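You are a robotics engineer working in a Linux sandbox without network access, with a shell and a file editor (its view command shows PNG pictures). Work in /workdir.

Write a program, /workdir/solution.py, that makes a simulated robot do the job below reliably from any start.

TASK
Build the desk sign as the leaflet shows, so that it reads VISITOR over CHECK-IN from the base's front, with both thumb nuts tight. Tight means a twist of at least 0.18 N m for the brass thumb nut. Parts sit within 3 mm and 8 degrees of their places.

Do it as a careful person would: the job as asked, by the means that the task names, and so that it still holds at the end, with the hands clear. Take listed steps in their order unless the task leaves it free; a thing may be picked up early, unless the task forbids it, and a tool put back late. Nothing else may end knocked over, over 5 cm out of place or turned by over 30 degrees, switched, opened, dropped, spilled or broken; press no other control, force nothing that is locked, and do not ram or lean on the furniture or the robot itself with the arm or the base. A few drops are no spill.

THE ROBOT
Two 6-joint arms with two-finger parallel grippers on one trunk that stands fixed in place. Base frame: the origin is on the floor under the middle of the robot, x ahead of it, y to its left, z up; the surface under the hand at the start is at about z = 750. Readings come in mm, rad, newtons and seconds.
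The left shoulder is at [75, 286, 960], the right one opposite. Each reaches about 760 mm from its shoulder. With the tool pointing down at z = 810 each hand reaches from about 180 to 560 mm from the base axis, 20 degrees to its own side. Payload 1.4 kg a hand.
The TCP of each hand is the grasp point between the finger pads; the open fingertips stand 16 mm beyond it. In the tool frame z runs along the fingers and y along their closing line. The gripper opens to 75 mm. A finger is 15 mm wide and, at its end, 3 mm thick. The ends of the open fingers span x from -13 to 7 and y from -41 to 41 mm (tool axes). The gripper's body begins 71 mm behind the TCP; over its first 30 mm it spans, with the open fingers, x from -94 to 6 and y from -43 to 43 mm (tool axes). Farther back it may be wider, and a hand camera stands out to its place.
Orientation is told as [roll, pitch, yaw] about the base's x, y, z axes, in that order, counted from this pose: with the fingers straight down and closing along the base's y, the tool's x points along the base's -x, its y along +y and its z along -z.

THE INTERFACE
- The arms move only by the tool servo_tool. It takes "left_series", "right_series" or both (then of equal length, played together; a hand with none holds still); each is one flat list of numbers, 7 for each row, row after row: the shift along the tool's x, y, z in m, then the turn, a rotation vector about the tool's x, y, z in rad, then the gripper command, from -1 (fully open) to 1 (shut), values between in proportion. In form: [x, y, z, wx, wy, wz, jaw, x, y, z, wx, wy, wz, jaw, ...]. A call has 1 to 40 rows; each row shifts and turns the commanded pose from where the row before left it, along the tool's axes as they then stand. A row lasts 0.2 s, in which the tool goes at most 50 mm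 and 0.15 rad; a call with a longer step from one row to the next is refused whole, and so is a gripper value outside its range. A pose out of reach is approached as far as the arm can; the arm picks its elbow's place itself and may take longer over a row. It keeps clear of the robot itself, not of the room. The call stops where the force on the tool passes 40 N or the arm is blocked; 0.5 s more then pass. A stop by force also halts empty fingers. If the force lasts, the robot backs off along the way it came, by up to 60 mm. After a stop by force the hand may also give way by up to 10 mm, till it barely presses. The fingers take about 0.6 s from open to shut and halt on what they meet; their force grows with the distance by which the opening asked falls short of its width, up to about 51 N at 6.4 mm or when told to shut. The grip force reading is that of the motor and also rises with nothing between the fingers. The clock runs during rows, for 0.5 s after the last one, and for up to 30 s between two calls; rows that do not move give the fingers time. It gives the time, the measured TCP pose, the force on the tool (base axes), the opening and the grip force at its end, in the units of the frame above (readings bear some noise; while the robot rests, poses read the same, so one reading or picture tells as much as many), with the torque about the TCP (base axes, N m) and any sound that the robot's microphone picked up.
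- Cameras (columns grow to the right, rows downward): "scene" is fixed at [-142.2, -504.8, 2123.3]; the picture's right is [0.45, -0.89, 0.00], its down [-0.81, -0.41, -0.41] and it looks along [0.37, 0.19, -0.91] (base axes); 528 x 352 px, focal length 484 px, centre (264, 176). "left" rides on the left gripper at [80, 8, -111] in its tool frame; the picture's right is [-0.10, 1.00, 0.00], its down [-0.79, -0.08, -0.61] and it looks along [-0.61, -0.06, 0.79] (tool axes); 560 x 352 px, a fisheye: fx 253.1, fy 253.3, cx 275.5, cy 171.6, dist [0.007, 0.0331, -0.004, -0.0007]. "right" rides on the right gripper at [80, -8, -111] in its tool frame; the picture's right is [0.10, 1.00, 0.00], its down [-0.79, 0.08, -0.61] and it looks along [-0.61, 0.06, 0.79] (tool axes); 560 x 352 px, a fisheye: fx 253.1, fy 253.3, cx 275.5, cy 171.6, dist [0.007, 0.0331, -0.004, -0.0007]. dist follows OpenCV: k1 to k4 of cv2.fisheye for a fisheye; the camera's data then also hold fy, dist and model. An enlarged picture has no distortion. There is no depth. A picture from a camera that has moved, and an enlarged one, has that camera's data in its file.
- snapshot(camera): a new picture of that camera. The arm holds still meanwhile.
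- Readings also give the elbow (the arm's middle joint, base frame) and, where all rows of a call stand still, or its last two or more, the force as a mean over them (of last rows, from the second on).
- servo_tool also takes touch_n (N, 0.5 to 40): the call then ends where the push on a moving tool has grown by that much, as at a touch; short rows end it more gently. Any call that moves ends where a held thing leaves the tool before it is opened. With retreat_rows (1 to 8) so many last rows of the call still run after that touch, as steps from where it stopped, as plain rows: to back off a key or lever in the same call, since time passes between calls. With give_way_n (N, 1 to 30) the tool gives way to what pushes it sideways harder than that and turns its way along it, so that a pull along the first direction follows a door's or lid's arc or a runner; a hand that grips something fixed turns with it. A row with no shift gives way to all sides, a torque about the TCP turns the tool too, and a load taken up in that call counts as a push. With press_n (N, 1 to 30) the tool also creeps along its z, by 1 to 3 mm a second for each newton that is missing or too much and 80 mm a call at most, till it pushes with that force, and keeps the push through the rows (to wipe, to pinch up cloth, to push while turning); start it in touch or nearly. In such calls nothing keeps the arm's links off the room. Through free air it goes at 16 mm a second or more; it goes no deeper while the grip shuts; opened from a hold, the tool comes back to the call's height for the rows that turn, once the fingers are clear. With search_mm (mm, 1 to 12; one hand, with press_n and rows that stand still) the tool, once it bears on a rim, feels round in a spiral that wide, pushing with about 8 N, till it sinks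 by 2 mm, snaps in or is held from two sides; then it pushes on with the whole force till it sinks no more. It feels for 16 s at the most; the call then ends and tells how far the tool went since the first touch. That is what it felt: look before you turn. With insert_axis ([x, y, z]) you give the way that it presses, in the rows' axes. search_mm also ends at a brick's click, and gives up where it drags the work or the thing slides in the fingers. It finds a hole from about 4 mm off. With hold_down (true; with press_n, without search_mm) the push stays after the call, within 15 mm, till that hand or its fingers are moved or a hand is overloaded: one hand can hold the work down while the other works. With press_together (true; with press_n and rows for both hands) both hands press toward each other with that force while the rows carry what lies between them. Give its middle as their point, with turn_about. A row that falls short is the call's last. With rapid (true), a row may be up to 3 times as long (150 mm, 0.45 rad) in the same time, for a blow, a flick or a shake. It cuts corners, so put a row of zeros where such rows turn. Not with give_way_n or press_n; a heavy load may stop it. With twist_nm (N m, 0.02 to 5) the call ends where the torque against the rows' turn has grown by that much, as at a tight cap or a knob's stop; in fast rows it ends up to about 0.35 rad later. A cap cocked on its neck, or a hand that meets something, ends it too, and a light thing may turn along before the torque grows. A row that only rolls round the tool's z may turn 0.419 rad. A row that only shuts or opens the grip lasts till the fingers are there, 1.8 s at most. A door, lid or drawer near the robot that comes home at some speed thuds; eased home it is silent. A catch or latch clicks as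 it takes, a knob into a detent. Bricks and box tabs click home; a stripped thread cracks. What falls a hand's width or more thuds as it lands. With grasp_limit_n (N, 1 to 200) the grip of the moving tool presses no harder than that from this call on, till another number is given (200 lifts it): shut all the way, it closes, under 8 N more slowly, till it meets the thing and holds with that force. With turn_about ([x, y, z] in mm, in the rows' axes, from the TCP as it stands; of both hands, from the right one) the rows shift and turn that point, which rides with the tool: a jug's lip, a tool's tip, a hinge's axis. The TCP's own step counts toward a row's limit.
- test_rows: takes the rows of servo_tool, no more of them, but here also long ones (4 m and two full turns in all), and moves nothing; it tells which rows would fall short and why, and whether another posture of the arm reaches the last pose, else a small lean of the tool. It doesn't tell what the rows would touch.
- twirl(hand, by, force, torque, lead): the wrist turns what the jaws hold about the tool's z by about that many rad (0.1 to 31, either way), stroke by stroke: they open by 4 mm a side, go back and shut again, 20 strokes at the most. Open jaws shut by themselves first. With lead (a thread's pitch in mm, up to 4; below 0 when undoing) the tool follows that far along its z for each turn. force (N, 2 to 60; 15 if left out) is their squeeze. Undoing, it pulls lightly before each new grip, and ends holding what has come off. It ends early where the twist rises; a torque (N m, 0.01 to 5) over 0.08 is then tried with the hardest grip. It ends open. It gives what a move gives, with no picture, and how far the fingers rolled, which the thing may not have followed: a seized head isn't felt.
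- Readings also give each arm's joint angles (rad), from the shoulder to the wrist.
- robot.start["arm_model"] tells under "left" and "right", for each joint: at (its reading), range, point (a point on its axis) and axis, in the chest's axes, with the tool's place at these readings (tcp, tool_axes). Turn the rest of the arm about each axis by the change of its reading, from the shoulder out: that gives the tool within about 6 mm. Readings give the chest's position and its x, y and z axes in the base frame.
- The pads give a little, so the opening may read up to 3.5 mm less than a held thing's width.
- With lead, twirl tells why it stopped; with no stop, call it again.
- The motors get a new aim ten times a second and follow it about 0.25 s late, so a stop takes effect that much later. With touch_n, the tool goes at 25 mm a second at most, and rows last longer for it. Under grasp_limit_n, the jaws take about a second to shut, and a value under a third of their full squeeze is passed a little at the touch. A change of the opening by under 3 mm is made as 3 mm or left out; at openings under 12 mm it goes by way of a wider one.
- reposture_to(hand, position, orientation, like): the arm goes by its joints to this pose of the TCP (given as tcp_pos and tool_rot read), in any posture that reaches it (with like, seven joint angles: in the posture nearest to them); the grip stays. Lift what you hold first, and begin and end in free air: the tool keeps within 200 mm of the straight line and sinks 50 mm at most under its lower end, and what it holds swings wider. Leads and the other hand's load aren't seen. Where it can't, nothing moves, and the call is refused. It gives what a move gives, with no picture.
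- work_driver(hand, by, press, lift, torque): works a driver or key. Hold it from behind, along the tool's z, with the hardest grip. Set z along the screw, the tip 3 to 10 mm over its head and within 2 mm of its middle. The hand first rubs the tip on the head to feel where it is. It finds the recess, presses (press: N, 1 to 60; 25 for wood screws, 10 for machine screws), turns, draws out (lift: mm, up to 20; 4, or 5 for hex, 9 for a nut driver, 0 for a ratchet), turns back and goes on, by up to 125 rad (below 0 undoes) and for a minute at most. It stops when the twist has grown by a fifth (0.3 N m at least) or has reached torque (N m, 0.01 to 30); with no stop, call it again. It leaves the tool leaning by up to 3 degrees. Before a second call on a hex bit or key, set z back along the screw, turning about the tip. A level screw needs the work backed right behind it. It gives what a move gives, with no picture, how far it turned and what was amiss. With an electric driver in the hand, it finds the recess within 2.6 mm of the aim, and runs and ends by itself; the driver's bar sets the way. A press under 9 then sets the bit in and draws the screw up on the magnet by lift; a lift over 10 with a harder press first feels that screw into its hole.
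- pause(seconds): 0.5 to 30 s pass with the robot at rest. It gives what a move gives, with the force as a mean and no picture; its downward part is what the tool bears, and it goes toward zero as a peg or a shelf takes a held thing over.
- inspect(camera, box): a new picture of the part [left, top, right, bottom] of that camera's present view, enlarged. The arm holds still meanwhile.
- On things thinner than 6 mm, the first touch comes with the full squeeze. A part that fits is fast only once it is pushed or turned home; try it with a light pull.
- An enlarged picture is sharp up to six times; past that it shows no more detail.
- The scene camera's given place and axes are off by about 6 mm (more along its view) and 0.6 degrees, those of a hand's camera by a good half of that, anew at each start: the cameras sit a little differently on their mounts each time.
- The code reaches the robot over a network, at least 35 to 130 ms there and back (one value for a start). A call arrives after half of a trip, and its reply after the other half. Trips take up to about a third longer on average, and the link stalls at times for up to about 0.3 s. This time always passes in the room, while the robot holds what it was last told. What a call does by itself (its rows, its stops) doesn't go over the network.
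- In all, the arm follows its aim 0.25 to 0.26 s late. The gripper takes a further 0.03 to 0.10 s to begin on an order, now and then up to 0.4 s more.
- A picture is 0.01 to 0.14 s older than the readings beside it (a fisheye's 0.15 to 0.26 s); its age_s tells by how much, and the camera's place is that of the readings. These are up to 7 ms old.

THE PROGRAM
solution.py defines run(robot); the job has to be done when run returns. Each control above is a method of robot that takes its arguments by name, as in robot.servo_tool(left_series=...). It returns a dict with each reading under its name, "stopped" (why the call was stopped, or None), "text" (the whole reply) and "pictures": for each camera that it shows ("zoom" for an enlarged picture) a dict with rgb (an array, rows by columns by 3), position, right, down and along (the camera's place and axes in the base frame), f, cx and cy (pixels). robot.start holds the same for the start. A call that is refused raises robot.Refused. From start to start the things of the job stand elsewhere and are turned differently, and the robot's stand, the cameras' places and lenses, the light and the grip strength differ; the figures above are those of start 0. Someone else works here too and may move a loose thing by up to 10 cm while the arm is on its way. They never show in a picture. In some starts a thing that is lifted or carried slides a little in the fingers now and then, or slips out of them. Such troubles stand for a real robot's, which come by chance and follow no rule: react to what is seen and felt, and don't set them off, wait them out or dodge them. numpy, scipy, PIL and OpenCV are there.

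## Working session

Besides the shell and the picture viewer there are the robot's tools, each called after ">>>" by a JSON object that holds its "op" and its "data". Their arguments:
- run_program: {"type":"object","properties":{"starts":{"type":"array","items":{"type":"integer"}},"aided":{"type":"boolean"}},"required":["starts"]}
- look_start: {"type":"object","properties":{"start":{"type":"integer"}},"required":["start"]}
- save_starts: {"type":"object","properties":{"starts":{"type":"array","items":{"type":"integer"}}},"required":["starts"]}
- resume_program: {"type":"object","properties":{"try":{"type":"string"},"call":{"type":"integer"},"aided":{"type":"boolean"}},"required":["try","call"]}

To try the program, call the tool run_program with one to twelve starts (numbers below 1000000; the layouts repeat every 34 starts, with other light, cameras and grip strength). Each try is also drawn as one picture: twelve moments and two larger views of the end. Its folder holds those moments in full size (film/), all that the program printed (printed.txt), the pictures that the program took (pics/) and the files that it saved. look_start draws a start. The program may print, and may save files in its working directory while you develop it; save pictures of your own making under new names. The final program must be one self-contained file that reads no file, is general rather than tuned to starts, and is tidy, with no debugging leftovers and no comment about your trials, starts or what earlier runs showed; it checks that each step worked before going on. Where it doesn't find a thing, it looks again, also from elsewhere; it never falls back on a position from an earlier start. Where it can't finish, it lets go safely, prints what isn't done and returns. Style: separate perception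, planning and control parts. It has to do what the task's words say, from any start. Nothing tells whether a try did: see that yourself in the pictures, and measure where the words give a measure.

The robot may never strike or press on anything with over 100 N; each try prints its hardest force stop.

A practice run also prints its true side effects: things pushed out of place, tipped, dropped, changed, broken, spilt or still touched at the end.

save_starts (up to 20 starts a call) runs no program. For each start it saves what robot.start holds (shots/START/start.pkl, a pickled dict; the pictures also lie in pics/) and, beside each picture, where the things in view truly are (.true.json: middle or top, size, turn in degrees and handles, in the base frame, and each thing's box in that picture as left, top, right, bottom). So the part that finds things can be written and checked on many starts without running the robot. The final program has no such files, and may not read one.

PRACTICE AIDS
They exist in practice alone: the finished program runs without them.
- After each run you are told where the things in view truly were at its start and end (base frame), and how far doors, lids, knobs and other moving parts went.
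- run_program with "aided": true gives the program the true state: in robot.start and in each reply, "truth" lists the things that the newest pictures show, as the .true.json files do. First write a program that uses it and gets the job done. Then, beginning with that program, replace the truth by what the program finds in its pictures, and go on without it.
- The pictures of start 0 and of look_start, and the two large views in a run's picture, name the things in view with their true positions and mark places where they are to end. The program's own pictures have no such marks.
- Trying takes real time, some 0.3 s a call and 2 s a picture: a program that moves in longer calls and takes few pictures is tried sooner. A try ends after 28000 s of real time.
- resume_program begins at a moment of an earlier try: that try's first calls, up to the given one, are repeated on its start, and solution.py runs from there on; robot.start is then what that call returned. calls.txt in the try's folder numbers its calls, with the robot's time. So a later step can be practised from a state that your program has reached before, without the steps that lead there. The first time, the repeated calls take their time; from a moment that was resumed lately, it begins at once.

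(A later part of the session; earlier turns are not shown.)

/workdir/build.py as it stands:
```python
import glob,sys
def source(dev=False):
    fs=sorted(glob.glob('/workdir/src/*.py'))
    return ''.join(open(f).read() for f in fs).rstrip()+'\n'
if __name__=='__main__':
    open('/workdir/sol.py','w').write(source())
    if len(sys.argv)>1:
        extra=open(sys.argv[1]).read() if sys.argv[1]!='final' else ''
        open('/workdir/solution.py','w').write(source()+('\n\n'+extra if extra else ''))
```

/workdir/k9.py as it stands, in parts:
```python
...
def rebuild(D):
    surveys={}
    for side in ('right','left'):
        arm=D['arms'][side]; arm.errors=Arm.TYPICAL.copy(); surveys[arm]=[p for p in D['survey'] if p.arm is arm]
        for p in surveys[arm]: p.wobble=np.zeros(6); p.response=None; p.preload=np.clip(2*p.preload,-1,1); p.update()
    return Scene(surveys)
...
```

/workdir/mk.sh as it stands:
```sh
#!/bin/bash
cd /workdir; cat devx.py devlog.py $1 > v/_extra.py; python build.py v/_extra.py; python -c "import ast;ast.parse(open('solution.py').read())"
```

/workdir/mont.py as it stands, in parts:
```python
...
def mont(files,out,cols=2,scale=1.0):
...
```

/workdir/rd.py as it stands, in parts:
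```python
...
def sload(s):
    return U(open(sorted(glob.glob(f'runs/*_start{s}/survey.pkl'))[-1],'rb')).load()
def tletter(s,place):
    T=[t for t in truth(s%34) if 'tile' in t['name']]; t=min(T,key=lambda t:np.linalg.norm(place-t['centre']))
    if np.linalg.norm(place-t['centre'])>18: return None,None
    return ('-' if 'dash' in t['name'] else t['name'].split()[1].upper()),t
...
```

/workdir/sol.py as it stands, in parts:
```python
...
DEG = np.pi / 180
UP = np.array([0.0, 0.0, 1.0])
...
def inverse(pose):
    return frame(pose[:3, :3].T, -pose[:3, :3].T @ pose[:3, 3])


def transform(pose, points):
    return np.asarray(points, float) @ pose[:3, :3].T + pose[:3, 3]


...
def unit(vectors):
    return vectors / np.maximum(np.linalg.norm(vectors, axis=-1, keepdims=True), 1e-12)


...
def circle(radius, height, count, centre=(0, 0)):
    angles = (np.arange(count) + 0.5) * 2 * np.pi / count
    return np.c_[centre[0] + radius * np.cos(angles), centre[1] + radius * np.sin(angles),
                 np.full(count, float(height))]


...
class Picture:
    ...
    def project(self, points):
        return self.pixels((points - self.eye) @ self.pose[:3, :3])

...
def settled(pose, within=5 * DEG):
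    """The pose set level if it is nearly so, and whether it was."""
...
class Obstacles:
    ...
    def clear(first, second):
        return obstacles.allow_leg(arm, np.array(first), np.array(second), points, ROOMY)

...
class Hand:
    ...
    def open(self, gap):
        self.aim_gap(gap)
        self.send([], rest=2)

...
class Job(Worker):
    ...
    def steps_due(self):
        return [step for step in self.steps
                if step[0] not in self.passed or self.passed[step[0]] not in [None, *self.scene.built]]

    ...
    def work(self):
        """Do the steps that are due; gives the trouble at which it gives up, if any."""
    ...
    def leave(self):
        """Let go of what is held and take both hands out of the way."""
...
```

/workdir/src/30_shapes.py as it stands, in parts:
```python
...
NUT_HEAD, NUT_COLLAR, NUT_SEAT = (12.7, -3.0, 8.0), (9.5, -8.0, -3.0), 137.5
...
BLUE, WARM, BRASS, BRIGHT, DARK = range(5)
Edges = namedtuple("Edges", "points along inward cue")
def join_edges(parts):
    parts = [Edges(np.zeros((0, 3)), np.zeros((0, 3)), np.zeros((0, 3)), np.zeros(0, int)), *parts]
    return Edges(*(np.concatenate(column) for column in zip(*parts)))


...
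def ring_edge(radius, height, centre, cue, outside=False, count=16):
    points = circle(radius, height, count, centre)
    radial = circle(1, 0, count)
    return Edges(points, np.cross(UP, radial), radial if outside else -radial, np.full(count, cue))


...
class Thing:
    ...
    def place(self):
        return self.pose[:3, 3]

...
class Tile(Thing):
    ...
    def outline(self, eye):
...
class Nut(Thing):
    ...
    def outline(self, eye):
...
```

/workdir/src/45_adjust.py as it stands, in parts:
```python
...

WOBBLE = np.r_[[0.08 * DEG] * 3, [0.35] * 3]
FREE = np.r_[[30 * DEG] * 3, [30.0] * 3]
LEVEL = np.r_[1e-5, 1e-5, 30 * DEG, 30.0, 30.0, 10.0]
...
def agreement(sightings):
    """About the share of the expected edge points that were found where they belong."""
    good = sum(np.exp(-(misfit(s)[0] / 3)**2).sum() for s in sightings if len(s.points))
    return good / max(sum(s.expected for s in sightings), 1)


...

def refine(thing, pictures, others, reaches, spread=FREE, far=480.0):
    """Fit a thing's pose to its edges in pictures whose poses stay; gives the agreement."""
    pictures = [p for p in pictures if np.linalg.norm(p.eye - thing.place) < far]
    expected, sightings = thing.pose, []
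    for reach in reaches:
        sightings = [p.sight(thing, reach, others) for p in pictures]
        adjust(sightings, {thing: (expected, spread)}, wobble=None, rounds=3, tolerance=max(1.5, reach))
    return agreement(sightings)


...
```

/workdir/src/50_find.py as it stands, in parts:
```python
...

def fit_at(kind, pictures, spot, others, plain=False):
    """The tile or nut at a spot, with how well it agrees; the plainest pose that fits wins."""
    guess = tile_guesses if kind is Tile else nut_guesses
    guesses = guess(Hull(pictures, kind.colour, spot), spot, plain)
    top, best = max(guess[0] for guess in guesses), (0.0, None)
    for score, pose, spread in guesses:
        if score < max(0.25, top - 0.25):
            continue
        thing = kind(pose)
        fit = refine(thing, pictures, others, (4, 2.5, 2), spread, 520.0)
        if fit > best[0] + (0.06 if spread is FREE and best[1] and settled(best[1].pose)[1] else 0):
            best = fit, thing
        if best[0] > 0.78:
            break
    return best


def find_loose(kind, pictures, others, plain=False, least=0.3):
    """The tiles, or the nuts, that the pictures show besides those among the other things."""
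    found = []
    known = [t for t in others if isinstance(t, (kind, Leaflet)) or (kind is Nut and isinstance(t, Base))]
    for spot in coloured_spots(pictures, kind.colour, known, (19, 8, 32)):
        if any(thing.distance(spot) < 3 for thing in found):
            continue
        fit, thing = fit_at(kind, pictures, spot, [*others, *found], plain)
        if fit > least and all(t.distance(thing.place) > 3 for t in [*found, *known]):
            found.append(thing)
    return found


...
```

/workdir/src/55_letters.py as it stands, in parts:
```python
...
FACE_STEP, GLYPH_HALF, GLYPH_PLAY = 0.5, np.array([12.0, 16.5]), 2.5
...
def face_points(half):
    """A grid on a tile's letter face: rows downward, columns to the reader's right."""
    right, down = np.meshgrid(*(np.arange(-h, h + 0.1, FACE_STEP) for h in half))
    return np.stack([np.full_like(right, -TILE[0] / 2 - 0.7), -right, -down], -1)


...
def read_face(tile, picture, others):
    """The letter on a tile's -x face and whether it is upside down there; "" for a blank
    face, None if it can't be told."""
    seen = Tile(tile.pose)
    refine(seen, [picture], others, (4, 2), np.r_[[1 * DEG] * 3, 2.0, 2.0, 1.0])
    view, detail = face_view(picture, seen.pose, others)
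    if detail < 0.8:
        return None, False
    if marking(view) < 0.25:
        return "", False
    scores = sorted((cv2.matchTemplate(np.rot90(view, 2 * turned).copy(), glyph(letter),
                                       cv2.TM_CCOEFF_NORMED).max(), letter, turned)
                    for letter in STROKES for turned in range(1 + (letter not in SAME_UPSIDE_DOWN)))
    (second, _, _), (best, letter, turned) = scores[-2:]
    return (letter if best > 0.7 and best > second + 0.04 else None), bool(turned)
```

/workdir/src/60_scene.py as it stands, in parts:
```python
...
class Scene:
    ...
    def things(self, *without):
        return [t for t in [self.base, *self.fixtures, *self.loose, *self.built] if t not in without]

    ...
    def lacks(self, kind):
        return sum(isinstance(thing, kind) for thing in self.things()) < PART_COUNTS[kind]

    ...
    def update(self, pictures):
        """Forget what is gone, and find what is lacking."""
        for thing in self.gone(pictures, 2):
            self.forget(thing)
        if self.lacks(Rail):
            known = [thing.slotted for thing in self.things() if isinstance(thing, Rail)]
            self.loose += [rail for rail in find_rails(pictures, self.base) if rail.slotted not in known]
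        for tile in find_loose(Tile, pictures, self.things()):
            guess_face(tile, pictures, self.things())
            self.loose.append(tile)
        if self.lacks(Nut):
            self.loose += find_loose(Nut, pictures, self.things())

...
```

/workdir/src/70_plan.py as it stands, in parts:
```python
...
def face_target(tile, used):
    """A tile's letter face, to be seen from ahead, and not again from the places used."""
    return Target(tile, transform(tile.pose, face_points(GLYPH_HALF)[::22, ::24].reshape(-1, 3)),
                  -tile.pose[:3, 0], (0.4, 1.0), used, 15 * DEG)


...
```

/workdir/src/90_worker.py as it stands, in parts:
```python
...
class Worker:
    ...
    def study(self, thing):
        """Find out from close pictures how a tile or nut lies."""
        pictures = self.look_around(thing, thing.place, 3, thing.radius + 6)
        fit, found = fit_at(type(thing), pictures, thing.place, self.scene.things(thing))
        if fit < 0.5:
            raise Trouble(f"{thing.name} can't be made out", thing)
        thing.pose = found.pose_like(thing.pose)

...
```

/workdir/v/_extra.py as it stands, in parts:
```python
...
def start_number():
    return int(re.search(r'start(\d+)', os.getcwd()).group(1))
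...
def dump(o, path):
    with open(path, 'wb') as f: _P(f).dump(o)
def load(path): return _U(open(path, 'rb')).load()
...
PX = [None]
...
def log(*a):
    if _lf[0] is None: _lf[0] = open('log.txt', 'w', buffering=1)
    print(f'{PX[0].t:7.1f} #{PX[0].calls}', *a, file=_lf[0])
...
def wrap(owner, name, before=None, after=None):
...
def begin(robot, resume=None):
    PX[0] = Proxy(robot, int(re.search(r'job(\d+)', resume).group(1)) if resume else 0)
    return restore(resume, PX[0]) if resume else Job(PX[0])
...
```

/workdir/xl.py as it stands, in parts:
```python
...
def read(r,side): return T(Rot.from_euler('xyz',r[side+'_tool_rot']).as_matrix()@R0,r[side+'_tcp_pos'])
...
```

```bash
cd /workdir && python - <<'E'
def sub(f,a,b):
    s=open('src/'+f).read(); assert s.count(a)==1,(f,a,s.count(a)); open('src/'+f,'w').write(s.replace(a,b))
sub('45_adjust.py','''WOBBLE = np.r_[[0.08 * DEG] * 3, [0.35] * 3]
''','''# How far a picture's pose may be off: in the survey to which the arm is fitted, and elsewhere.
WOBBLE, UNSURE = np.r_[[0.08 * DEG] * 3, [0.35] * 3], np.r_[[0.3 * DEG] * 3, [0.6] * 3]
''')
sub('45_adjust.py','''def refine(thing, pictures, others, reaches, spread=FREE, far=480.0):
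    """Fit a thing's pose to its edges in pictures whose poses stay; gives the agreement."""
    pictures = [p for p in pictures if np.linalg.norm(p.eye - thing.place) < far]
''','''def refine(thing, pictures, others, reaches, spread=FREE, far=520.0, wobble=None):
    """Fit a thing's pose to its edges in pictures whose poses stay; gives the agreement."""
    pictures = [copy.copy(p) for p in pictures if np.linalg.norm(p.eye - thing.place) < far]
''')
sub('45_adjust.py','''{thing: (expected, spread)}, wobble=None, rounds=3''','''{thing: (expected, spread)}, wobble=wobble, rounds=3''')
sub('50_find.py','''def fit_at(kind, pictures, spot, others, plain=False):''','''def fit_at(kind, pictures, spot, others, plain=False, wobble=None):''')
sub('50_find.py','''refine(thing, pictures, others, (4, 2.5, 2), spread, 520.0)''','''refine(thing, pictures, others, (4, 2.5, 2), spread, wobble=wobble)''')
sub('50_find.py','''def find_loose(kind, pictures, others, plain=False, least=0.3):''','''def find_loose(kind, pictures, others, plain=False, least=0.3, wobble=None):''')
sub('50_find.py','''[*others, *found], plain)''','''[*others, *found], plain, wobble)''')
sub('55_letters.py','''refine(seen, [picture], others, (4, 2), np.r_[[1 * DEG] * 3, 2.0, 2.0, 1.0])''','''refine(seen, [picture], others, (6, 3, 2), np.r_[[1 * DEG] * 3, 3.0, 3.0, 2.0], 900)''')
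sub('60_scene.py','''find_loose(Tile, pictures, self.things()):''','''find_loose(Tile, pictures, self.things(), wobble=UNSURE):''')
sub('60_scene.py','''        if self.lacks(Nut):
            self.loose += find_loose(Nut, pictures, self.things())''','''        if self.lacks(Nut):
            self.loose += find_loose(Nut, pictures, self.things(), wobble=UNSURE)''')
sub('70_plan.py','''face_points(GLYPH_HALF)[::22, ::24]''','''face_points((9, 13))[::13, ::18]''')
sub('90_worker.py','''thing.place, self.scene.things(thing))
        if fit''','''thing.place, self.scene.things(thing), wobble=UNSURE)
        if fit''')
E
cat > q6.py <<'E'
from k9 import *
for s in map(int,sys.argv[1:]):
    D=sload(s); sc=rebuild(D) if len(D['arms']['left'].errors)!=35 else D['scene']
    for t,pose,pics in D['studies']:
        for p in pics: p.wobble=np.zeros(6); p.update()
    for t,pose,p in D['reads']: p.wobble=np.zeros(6); p.update()
    D['scene']=sc
    for p in D['survey']: p.masks={}
    pickle.dump(D,open(f'/tmp/D{s}.pkl','wb'))
    for t in sc.loose: print(type(t).__name__,t.place.round(1),t.pose[2,:3])
E
python build.py; NB=1 python q6.py 1 > v/o1.txt & NB=1 python q6.py 17 > v/o2.txt; wait; cat v/o1.txt v/o2.txt
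```

```text
Rail [ 510.8 -202.5  763.7] [0. 0. 1.]
Rail [ 572.6 -202.6  764. ] [ 0. -0.  1.]
Tile [ 295.7 -286.9  774. ] [-0.  0.  1.]
Tile [408.4 198.6 763.4] [-0.94 -0.02 -0.35]
Tile [ 611.8 -461.   774. ] [ 0. -0.  1.]
Tile [ 279.6 -645.3  774. ] [-0. -0.  1.]
Tile [ 531.2 -554.6  778.6] [-0. -0.  1.]
Tile [599.6  66.8 774. ] [ 0. -0.  1.]
Tile [671.9 105.2 774. ] [-0. -0.  1.]
Tile [323.1 131.7 774. ] [0. 0. 1.]
Tile [282.2  33.7 774. ] [ 0. -0.  1.]
Tile [370.6 251.3 774. ] [0. 0. 1.]
Tile [457.1  97.6 778.6] [-0. -0.  1.]
Tile [ 667.5 -458.1  774. ] [ 0. -0.  1.]
Tile [ 284.5 -499.9  774. ] [0. 0. 1.]
Tile [532.3 149.6 778.7] [-0.  0.  1.]
Tile [ 456.1 -502.5  778.6] [-0.  0.  1.]
Nut [ 410.2 -454.5  770.7] [-0.  0.  1.]
Nut [370.3  -1.4 761. ] [-0.  0.  1.]
Rail [ 455.9 -150.   763.8] [ 0. -0.  1.]
Rail [ 517.7 -149.5  763.9] [ 0. -0.  1.]
Tile [ 260.1 -608.2  774. ] [0. 0. 1.]
Tile [323.6 330.2 774. ] [-0. -0.  1.]
Tile [339.2 282.1 774. ] [-0.  0.  1.]
Tile [ 365.5 -624.8  774. ] [-0.  0.  1.]
Tile [ 222.4 -545.9  774. ] [-0. -0.  1.]
Tile [ 476.4 -507.6  778.4] [0. 0. 1.]
Tile [ 532.2 -359.5  774. ] [0. 0. 1.]
Tile [ 569.8 -491.3  774. ] [-0. -0.  1.]
Tile [615. 212. 774.] [ 0. -0.  1.]
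Tile [210.6 -68.5 774. ] [-0. -0.  1.]
Tile [615.6 111.4 774. ] [ 0. -0.  1.]
Tile [399.3 102.4 779.1] [-0.  0.  1.]
Tile [398.7 154.3 779.4] [0. 0. 1.]
Tile [473.5 207.  779. ] [-0.  0.  1.]
Tile [ 401.8 -454.5  778.6] [0. 0. 1.]
Nut [404.1  55.3 758.6] [-0.  0.  1.]
Nut [ 398.  -383.5  770.6] [-0.  0.  1.]
```

```bash
cd /workdir && cat > q7.py <<'E'
from rd import *
ims=[]
for s in map(int,sys.argv[1:]):
    D=pickle.load(open(f'/tmp/D{s}.pkl','rb')) if s in (1,17) and not os.environ.get('NEW') else sload(s); sc=D['scene']
    for t,pose,pics in D['studies']:
        t=min(sc.loose,key=lambda m:np.linalg.norm(m.place-pose[:3,3])); t0=time.time()
        fit,f=fit_at(type(t),pics,pose[:3,3] if os.environ.get('NEW') else t.place,sc.things(t),wobble=UNSURE)
        print(s,type(t).__name__,len(pics),t.place.round(1),t.pose[2,:3],'->',round(fit,2),f and (f.place.round(1),f.pose[2,:3]),round(time.time()-t0,1),'s', tletter(s,t.place)[1] and [tletter(s,t.place)[1][k] for k in('centre','tilt')])
        if isinstance(t,Tile) and fit>.75 and settled(f.pose)[1]: continue
        for p in pics[:3]:
            im=(255*(p.rgb[...,::-1]/255.)**.75).astype('u1').copy()
            for q,col in ((t,(0,0,255)),(f,(0,255,0))):
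              if q is None: continue
              e=q.outline(transform(inverse(q.pose),p.eye))
              for uv in p.project(transform(q.pose,e.points)):
                if np.abs(uv).max()<2000: cv2.circle(im,tuple(int(round(v*16)) for v in uv),24,col,-1,cv2.LINE_AA,4)
            cv2.putText(im,f'{s} {p.arm.side[0]} {np.linalg.norm(p.eye-t.place):.0f} {fit:.2f}',(5,25),0,.8,(0,255,255),2)
            ims.append(cv2.resize(im,(230,230),interpolation=cv2.INTER_AREA))
        ims+= [np.zeros((230,230,3),'u1')]*(3-len(pics[:3]))
mont(ims,'v/a.png',6)
E
NB=1 python q7.py 1 17
```

```text
1 Tile 3 [408.4 198.6 763.4] [-0.94 -0.02 -0.35] -> 0.87 (array([409.9, 198.6, 761.1]), array([-0.94,  0.01, -0.34])) 0.4 s [[401.0, 201.0, 764.0], 70]
1 Tile 2 [ 611.8 -461.   774. ] [ 0. -0.  1.] -> 0.52 (array([ 614.4, -458.7,  772.6]), array([-0.,  0.,  1.])) 0.3 s [[606.0, -459.0, 774.0], 0]
1 Tile 3 [457.1  97.6 778.6] [-0. -0.  1.] -> 0.92 (array([457.4,  97.6, 776.7]), array([ 0., -0.,  1.])) 0.3 s [[450.0, 100.0, 779.0], 0]
1 Tile 3 [ 531.2 -554.6  778.6] [-0. -0.  1.] -> 0.82 (array([ 532. , -552.4,  780.6]), array([ 0., -0.,  1.])) 0.3 s [[524.0, -552.0, 779.0], 0]
1 Tile 3 [671.9 105.2 774. ] [-0. -0.  1.] -> 0.85 (array([672.4, 106.2, 772.9]), array([0., 0., 1.])) 0.3 s None
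1 Tile 3 [532.3 149.6 778.7] [-0.  0.  1.] -> 0.77 (array([532.5, 150.2, 776.8]), array([-0.,  0.,  1.])) 0.4 s [[525.0, 152.0, 779.0], 0]
1 Tile 2 [ 667.5 -458.1  774. ] [ 0. -0.  1.] -> 0.57 (array([ 668.4, -459.3,  774.2]), array([0., 0., 1.])) 0.3 s [[661.0, -454.0, 774.0], 0]
1 Tile 3 [ 456.1 -502.5  778.6] [-0.  0.  1.] -> 0.92 (array([ 456.9, -502.1,  780.6]), array([0., 0., 1.])) 0.4 s [[449.0, -500.0, 779.0], 0]
1 Nut 3 [ 410.2 -454.5  770.7] [-0.  0.  1.] -> 0.7 (array([ 410.7, -452.9,  776.4]), array([ 0.05, -0.01, -1.  ])) 0.8 s None
1 Nut 3 [370.3  -1.4 761. ] [-0.  0.  1.] -> 0.53 (array([369.1,  -1.1, 760.9]), array([ 0., -0.,  1.])) 0.8 s None
17 Tile 3 [ 365.5 -624.8  774. ] [-0.  0.  1.] -> 0.87 (array([ 365.1, -623.2,  773.7]), array([-0., -0.,  1.])) 0.3 s [[358.0, -629.0, 774.0], 0]
17 Tile 3 [ 476.4 -507.6  778.4] [0. 0. 1.] -> 0.72 (array([ 475.9, -508.7,  776.9]), array([-0., -0.,  1.])) 0.4 s [[470.0, -513.0, 779.0], 0]
17 Tile 3 [ 569.8 -491.3  774. ] [-0. -0.  1.] -> 0.89 (array([ 569.8, -490.8,  773.3]), array([0., 0., 1.])) 0.3 s [[564.0, -498.0, 774.0], 0]
17 Tile 3 [399.3 102.4 779.1] [-0.  0.  1.] -> 0.77 (array([399.7, 103.5, 778.5]), array([ 0., -0.,  1.])) 0.5 s [[400.0, 98.0, 779.0], 0]
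17 Tile 3 [473.5 207.  779. ] [-0.  0.  1.] -> 0.86 (array([473.5, 208.2, 777. ]), array([ 0., -0.,  1.])) 0.3 s [[475.0, 202.0, 779.0], 0]
17 Tile 3 [ 401.8 -454.5  778.6] [0. 0. 1.] -> 0.72 (array([ 406.1, -455.1,  769.9]), array([-0.,  0.,  1.])) 0.4 s [[396.0, -459.0, 779.0], 0]
17 Nut 3 [ 398.  -383.5  770.6] [-0.  0.  1.] -> 0.69 (array([ 397.8, -384.4,  775.6]), array([-0.69,  0.06, -0.72])) 0.9 s None
17 Nut 3 [404.1  55.3 758.6] [-0.  0.  1.] -> 0.66 (array([404.6,  55. , 761.7]), array([-0.63, -0.04, -0.78])) 0.8 s None
```

View /workdir/v/a.png

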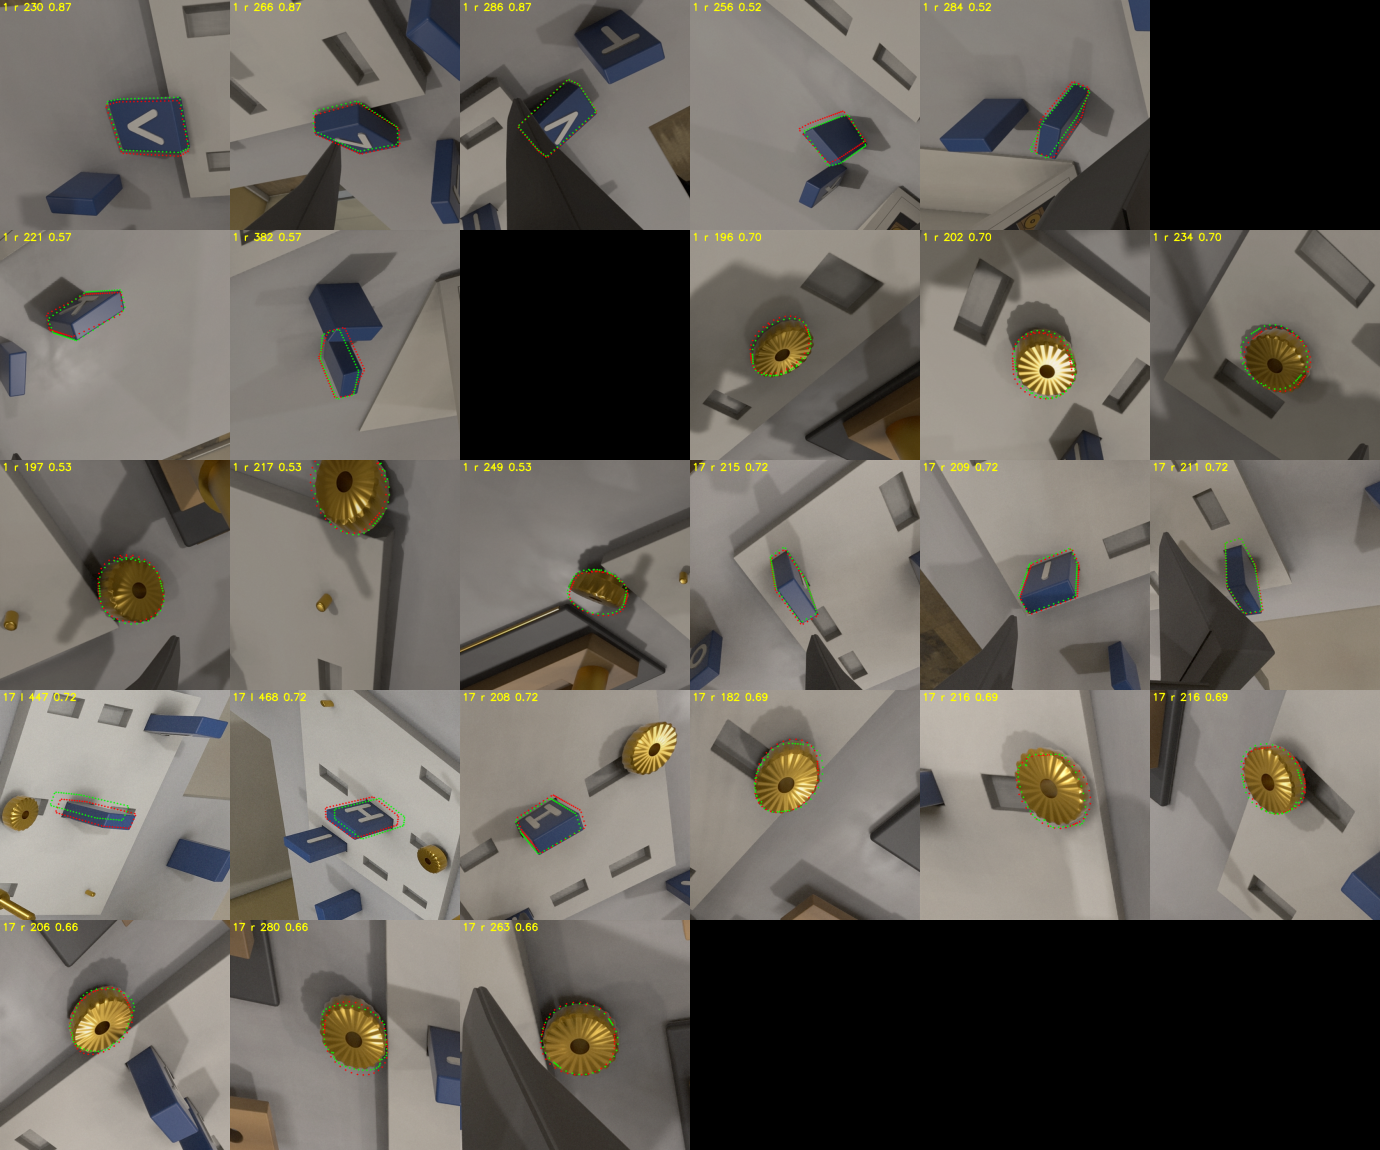

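```bash
cd /workdir && cat > q8.py <<'E'
from rd import *
ims=[]
for s in map(int,sys.argv[1:]):
    D=pickle.load(open(f'/tmp/D{s}.pkl','rb')) if s in (1,17) and not os.environ.get('NEW') else sload(s); sc=D['scene']
    for t,pose,pics in D['studies']:
        if not isinstance(t,Nut): continue
        t=min(sc.loose,key=lambda m:np.linalg.norm(m.place-pose[:3,3]))
        for p in pics[:3]:
            im=(255*(p.rgb[...,::-1]/255.)**.65).astype('u1').copy()
            c=p.project(t.place); k=p.focal[0]/np.linalg.norm(p.eye-t.place); h=22*k
            M=np.array([[170/h,0,170-c[0]*170/h],[0,170/h,170-c[1]*170/h]])
            im=cv2.warpAffine(im,M,(340,340),flags=cv2.INTER_CUBIC)
            cv2.putText(im,f'{s} {k:.1f}px/mm el {np.degrees(np.arcsin(unit(p.eye-t.place)[2])):.0f}',(5,15),0,.5,(0,255,255),1)
            ims.append(im)
mont(ims,'v/a.png',4)
E
NB=1 python q8.py 1 17
```

```text
(no output)
```

View /workdir/v/a.png

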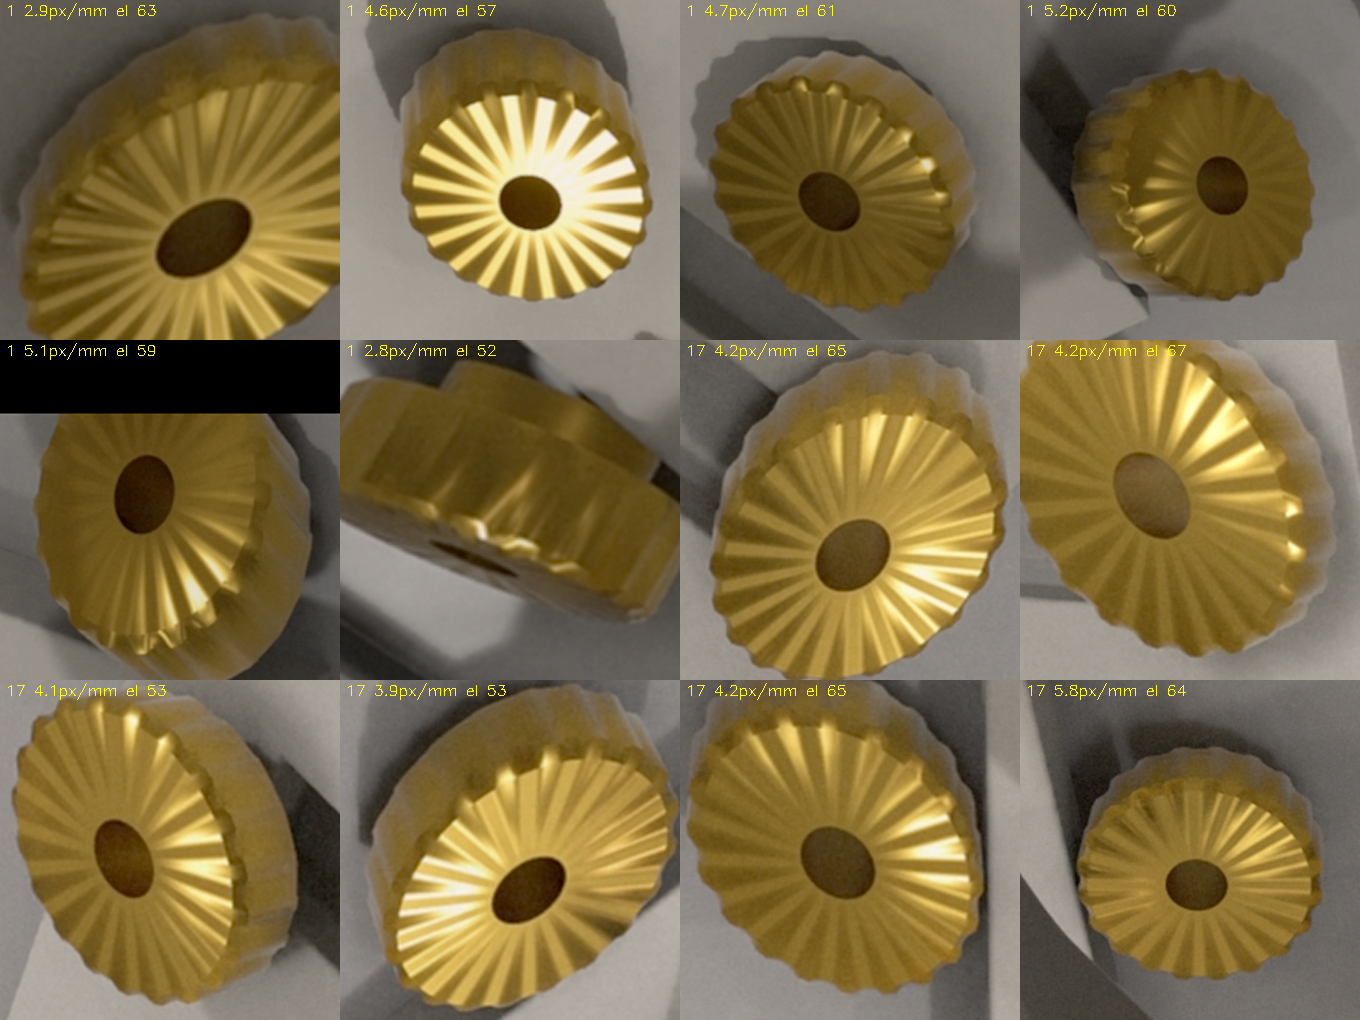

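```bash
cd /workdir && cat > ed.py <<'E'
def sub(f,a,b):
    import glob
    f=glob.glob('/workdir/src/'+f+'*')[0]
    s=open(f).read(); assert s.count(a)==1,(f,a,s.count(a)); open(f,'w').write(s.replace(a,b))
E
python - <<'E'
from ed import sub
sub('30','BLUE, WARM, BRASS, BRIGHT, DARK = range(5)','BLUE, WARM, BRASS, BRIGHT, DARK, BORE = range(6)')
sub('30','''        return Edges(*(column[bounds] for column in edges))


class Tray''','''        bores = [ring_edge(3.1, height, (0, 0), BORE, count=24)
                 for height in (NUT_HEAD[2], NUT_COLLAR[1]) if unit(eye - height * UP)[2] * np.sign(height) > 0.25]
        return join_edges([Edges(*(column[bounds] for column in edges)), *bores])


class Tray''')
sub('40','''[1 / 3] * 3, [-1 / 3] * 3], np.float32)''','''[1 / 3] * 3, [-1 / 3] * 3, [0, -1, 0]])''')
sub('40','''0.45, -9, -9])''','''0.45, -9, -9, -9])''')
sub('40','''0.12, 0.3])''','''0.12, 0.3, 0.2])''')
sub('40','''-0.25, 0.0])''','''-0.25, 0.0, 0.0])''')
E
python build.py; NB=1 python q7.py 1 17 | grep Nut
```

```text
1 Nut 3 [ 410.2 -454.5  770.7] [-0.  0.  1.] -> 0.72 (array([ 410.7, -453. ,  771.8]), array([-0., -0.,  1.])) 0.9 s None
1 Nut 3 [370.3  -1.4 761. ] [-0.  0.  1.] -> 0.6 (array([367.8,   0.3, 760.8]), array([-0.68,  0.25,  0.69])) 0.8 s None
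17 Nut 3 [ 398.  -383.5  770.6] [-0.  0.  1.] -> 0.7 (array([ 397.4, -382.9,  770.7]), array([-0., -0.,  1.])) 1.0 s None
17 Nut 3 [404.1  55.3 758.6] [-0.  0.  1.] -> 0.7 (array([403.1,  54.7, 757.8]), array([-0.,  0.,  1.])) 0.9 s None
```

View /workdir/v/a.png

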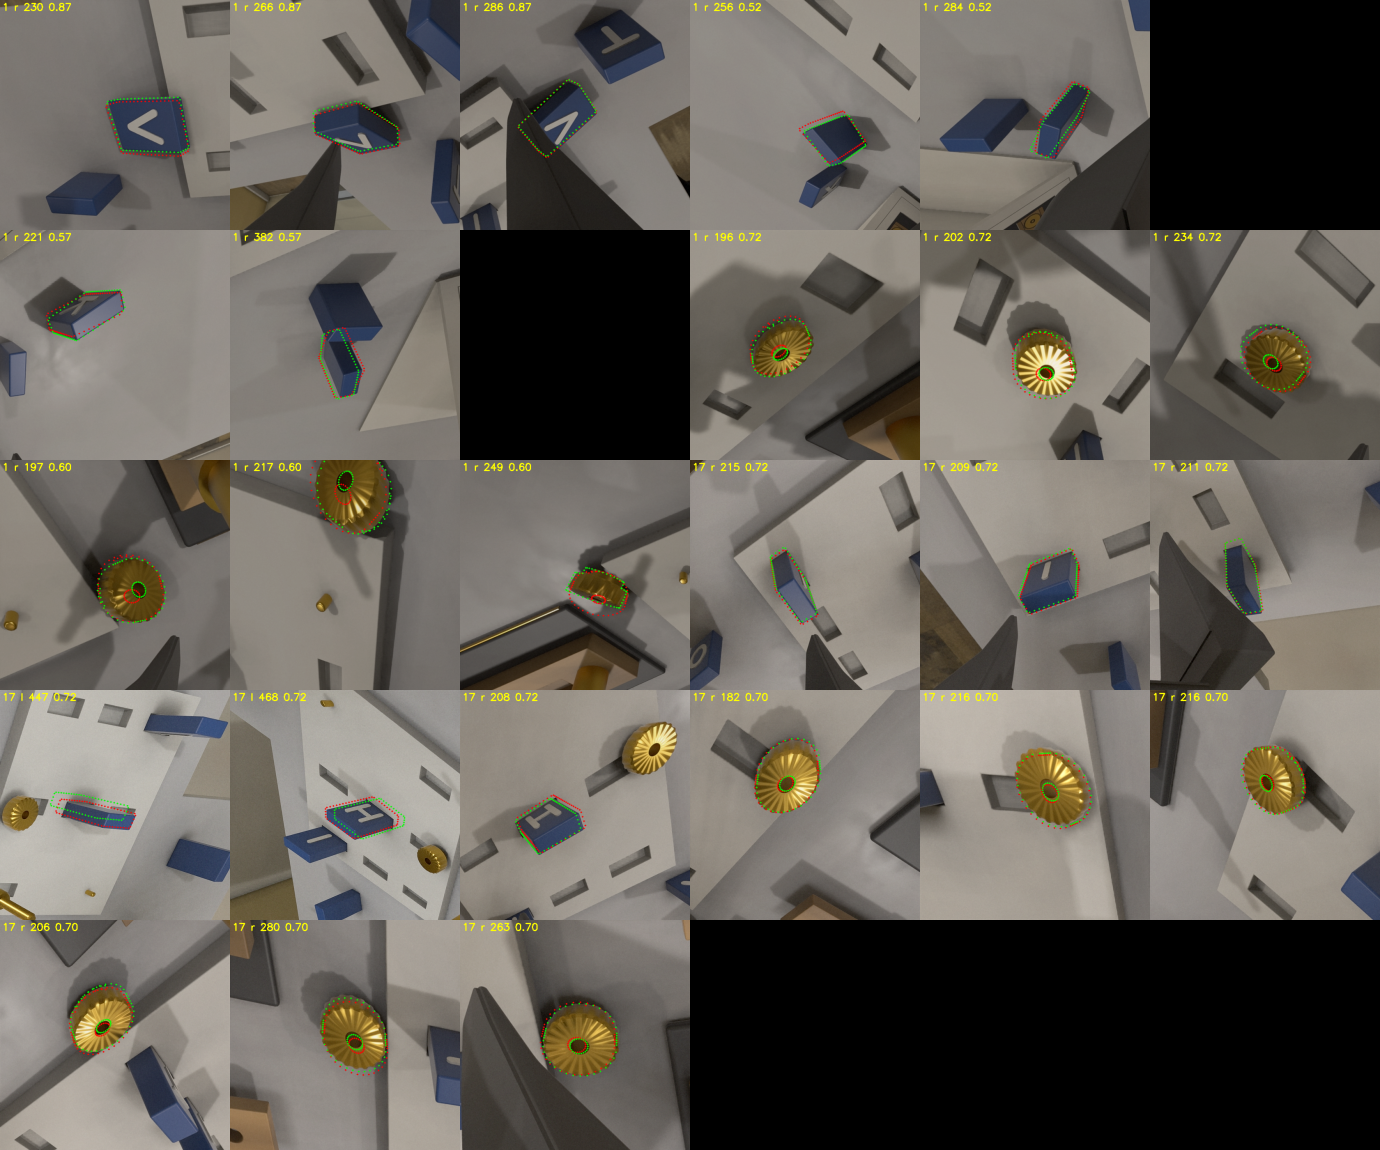

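```bash
cd /workdir && cat > e8.py <<'E'
LIMIT, RESUME, MAXTR = 550, None, 5
class Enough(Exception): pass
def run(robot):
    res = RESUME.get(start_number()) if RESUME else None
    job = begin(robot, res); t0 = PX[0].t; n = [0]
    if not res:
        shots = []; wrap(Hand, 'look', None, lambda r, c, h: shots.append(r) if job.scene is None else None)
        def keep(r, c, s):
            for p in shots: p.masks = {}
            dump(dict(scene=job.scene, arms={k: h.arm for k, h in job.hands.items()}, survey=shots), 'survey0.pkl')
        wrap(Worker, 'read_letters', lambda s, t: (keep(0, 0, s), shots.clear()) if shots else None)
    def check(s, *a):
        if PX[0].t - t0 > LIMIT: raise Enough()
    for name in ('put_tile', 'put_rail', 'start_nut', 'tighten_nut'): wrap(Job, name, check)
    def count(s):
        n[0] += 1
        if n[0] > MAXTR: raise Enough()
    wrap(Job, 'recover', count)
    try:
        trouble = job.work(); job.leave()
        print('trouble:', trouble)
    except Enough:
        pass
    except Exception:
        log(traceback.format_exc()); print(traceback.format_exc()[-500:])
    due = job.steps_due()
    print(f't {PX[0].t:.0f} recoveries {n[0]} due {len(due)}', due[0][0] if due else '')
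E
./mk.sh e8.py
```

```text
(no output)
```

>>> {"op": "run_program", "data": {"starts": [29,30,33]}}

```text
start 29: the program ran to its end; ended at 819 s after 400 calls; force stops 0; side effects: none; picture: runs/024_start29/film.png
truly, at the start (base frame, mm): slotted rail middle [466.0, -200.0, 771.0], turned -90.0 degrees; top rail middle [404.0, -200.0, 769.0], turned -90.0 degrees; letter c tile middle [355.0, 225.0, 774.0], turned -43.0 degrees; letter h tile middle [349.0, -500.0, 779.0], turned -90.0 degrees; letter e tile middle [562.0, 44.0, 774.0], turned -24.0 degrees; letter c tile middle [162.0, -508.0, 774.0], turned 117.0 degrees; letter k tile middle [468.0, -480.0, 774.0], turned -61.0 degrees; dash tile middle [199.0, 229.0, 774.0], turned -168.0 degrees; letter i tile middle [349.0, 100.0, 779.0], turned -90.0 degrees; letter n tile middle [222.0, -182.0, 774.0], turned 70.0 degrees; letter v tile middle [224.0, 69.0, 774.0], turned -75.0 degrees; letter i tile middle [424.0, -552.0, 779.0], turned -90.0 degrees; letter s tile middle [424.0, 152.0, 779.0], turned -90.0 degrees; letter i tile middle [186.0, -322.0, 774.0], turned 85.0 degrees; letter t tile middle [195.0, -18.0, 774.0], turned -38.0 degrees; letter o tile middle [408.0, -397.0, 774.0], turned 4.0 degrees
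truly, at the end (base frame, mm): slotted rail middle [466.0, -200.0, 771.0], turned -90.0 degrees; top rail middle [404.0, -200.0, 769.0], turned -90.0 degrees; letter c tile middle [310.0, -182.0, 789.0], turned -90.0 degrees; letter h tile middle [310.0, -115.0, 789.0], turned -91.0 degrees; letter e tile middle [310.0, -149.0, 789.0], turned -91.0 degrees; letter c tile middle [310.0, -81.0, 789.0], turned -91.0 degrees; letter k tile middle [310.0, -217.0, 789.0], turned -91.0 degrees; dash tile middle [199.0, 229.0, 774.0], turned -168.0 degrees; letter i tile middle [349.0, 100.0, 779.0], turned -90.0 degrees; letter n tile middle [222.0, -182.0, 774.0], turned 70.0 degrees; letter v tile middle [224.0, 69.0, 774.0], turned -75.0 degrees; letter i tile middle [424.0, -552.0, 779.0], turned -90.0 degrees; letter s tile middle [424.0, 152.0, 779.0], turned -90.0 degrees; letter i tile middle [186.0, -322.0, 774.0], turned 85.0 degrees; letter t tile middle [195.0, -18.0, 774.0], turned -38.0 degrees; letter o tile middle [408.0, -397.0, 774.0], turned 4.0 degrees
t 818 recoveries 6 due 19 tile K in slot 5 of the lower row

start 30: the program ran to its end; ended at 885 s after 447 calls; force stops 1, the hardest at 40 N; side effects: none; picture: runs/024_start30/film.png
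truly, at the start (base frame, mm): slotted rail middle [566.0, -200.0, 771.0], turned -90.0 degrees; top rail middle [504.0, -200.0, 769.0], turned -90.0 degrees; letter c tile middle [450.0, 152.0, 779.0], turned -90.0 degrees; letter h tile middle [458.0, -491.0, 779.0], turned -91.0 degrees; letter e tile middle [604.0, 137.0, 774.0], turned -19.0 degrees; letter c tile middle [309.0, -547.0, 774.0], turned 175.0 degrees; letter k tile middle [534.0, -441.0, 779.0], turned -91.0 degrees; dash tile middle [405.0, 195.0, 774.0], turned 6.0 degrees; letter i tile middle [450.0, 100.0, 779.0], turned -90.0 degrees; letter n tile middle [415.0, -647.0, 774.0], turned 88.0 degrees; letter v tile middle [311.0, -61.0, 774.0], turned 3.0 degrees; letter i tile middle [532.0, -545.0, 779.0], turned -91.0 degrees; letter s tile middle [525.0, 152.0, 779.0], turned -90.0 degrees; letter i tile middle [263.0, -225.0, 774.0], turned -106.0 degrees; letter t tile middle [322.0, 170.0, 774.0], turned -50.0 degrees; letter o tile middle [605.0, -565.0, 774.0], turned 5.0 degrees
truly, at the end (base frame, mm): slotted rail middle [566.0, -200.0, 771.0], turned -90.0 degrees; top rail middle [504.0, -200.0, 769.0], turned -90.0 degrees; letter c tile middle [409.0, -81.0, 789.0], turned -91.0 degrees; letter h tile middle [410.0, -115.0, 789.0], turned -90.0 degrees; letter e tile middle [409.0, -149.0, 789.0], turned -90.0 degrees; letter c tile middle [410.0, -183.0, 789.0], turned -90.0 degrees; letter k tile middle [410.0, -217.0, 789.0], turned -91.0 degrees; dash tile middle [410.0, -251.0, 789.0], turned -90.0 degrees; letter i tile middle [450.0, 100.0, 779.0], turned -90.0 degrees; letter n tile middle [409.0, -319.0, 789.0], turned -90.0 degrees; letter v tile middle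 [311.0, -61.0, 774.0], turned 3.0 degrees; letter i tile middle [533.0, -545.0, 779.0], turned -92.0 degrees; letter s tile middle [525.0, 152.0, 779.0], turned -90.0 degrees; letter i tile middle [410.0, -285.0, 789.0], turned -90.0 degrees; letter t tile middle [322.0, 170.0, 774.0], turned -50.0 degrees; letter o tile middle [605.0, -565.0, 774.0], turned 5.0 degrees
t 885 recoveries 6 due 16 tile N in slot 8 of the lower row

start 33: the program ran to its end; ended at 1073 s after 494 calls; force stops 0; side effects: none; picture: runs/024_start33/film.png
truly, at the start (base frame, mm): slotted rail middle [515.0, -250.0, 771.0], turned -93.0 degrees; top rail middle [453.0, -247.0, 769.0], turned -93.0 degrees; letter c tile middle [391.0, 87.0, 779.0], turned -86.0 degrees; letter h tile middle [399.0, -550.0, 779.0], turned -90.0 degrees; letter e tile middle [533.0, 86.0, 774.0], turned -9.0 degrees; letter c tile middle [192.0, -431.0, 774.0], turned -143.0 degrees; letter k tile middle [548.0, -618.0, 774.0], turned -84.0 degrees; dash tile middle [369.0, 176.0, 774.0], turned 86.0 degrees; letter i tile middle [395.0, 35.0, 779.0], turned -86.0 degrees; letter n tile middle [182.0, -617.0, 774.0], turned 86.0 degrees; letter v tile middle [215.0, 27.0, 774.0], turned -170.0 degrees; letter i tile middle [474.0, -602.0, 779.0], turned -90.0 degrees; letter s tile middle [466.0, 92.0, 779.0], turned -86.0 degrees; letter i tile middle [240.0, -439.0, 774.0], turned -26.0 degrees; letter t tile middle [398.0, -17.0, 779.0], turned -86.0 degrees; letter o tile middle [588.0, -581.0, 774.0], turned -45.0 degrees
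truly, at the end (base frame, mm): slotted rail middle [515.0, -250.0, 771.0], turned -93.0 degrees; top rail middle [453.0, -247.0, 769.0], turned -93.0 degrees; letter c tile middle [360.0, -233.0, 789.0], turned -91.0 degrees; letter h tile middle [360.0, -165.0, 789.0], turned -91.0 degrees; letter e tile middle [360.0, -199.0, 789.0], turned -91.0 degrees; letter c tile middle [360.0, -130.0, 789.0], turned -90.0 degrees; letter k tile middle [360.0, -267.0, 789.0], turned -90.0 degrees; dash tile middle [369.0, 176.0, 774.0], turned 86.0 degrees; letter i tile middle [392.0, 29.0, 779.0], turned -88.0 degrees; letter n tile middle [182.0, -617.0, 774.0], turned 86.0 degrees; letter v tile middle [215.0, 27.0, 774.0], turned -170.0 degrees; letter i tile middle [476.0, -602.0, 779.0], turned -90.0 degrees; letter s tile middle [465.0, 84.0, 779.0], turned -88.0 degrees; letter i tile middle [241.0, -440.0, 774.0], turned -26.0 degrees; letter t tile middle [543.0, 44.0, 774.0], turned -30.0 degrees; letter o tile middle [588.0, -581.0, 774.0], turned -45.0 degrees
t 1073 recoveries 6 due 19 tile K in slot 5 of the lower row
```

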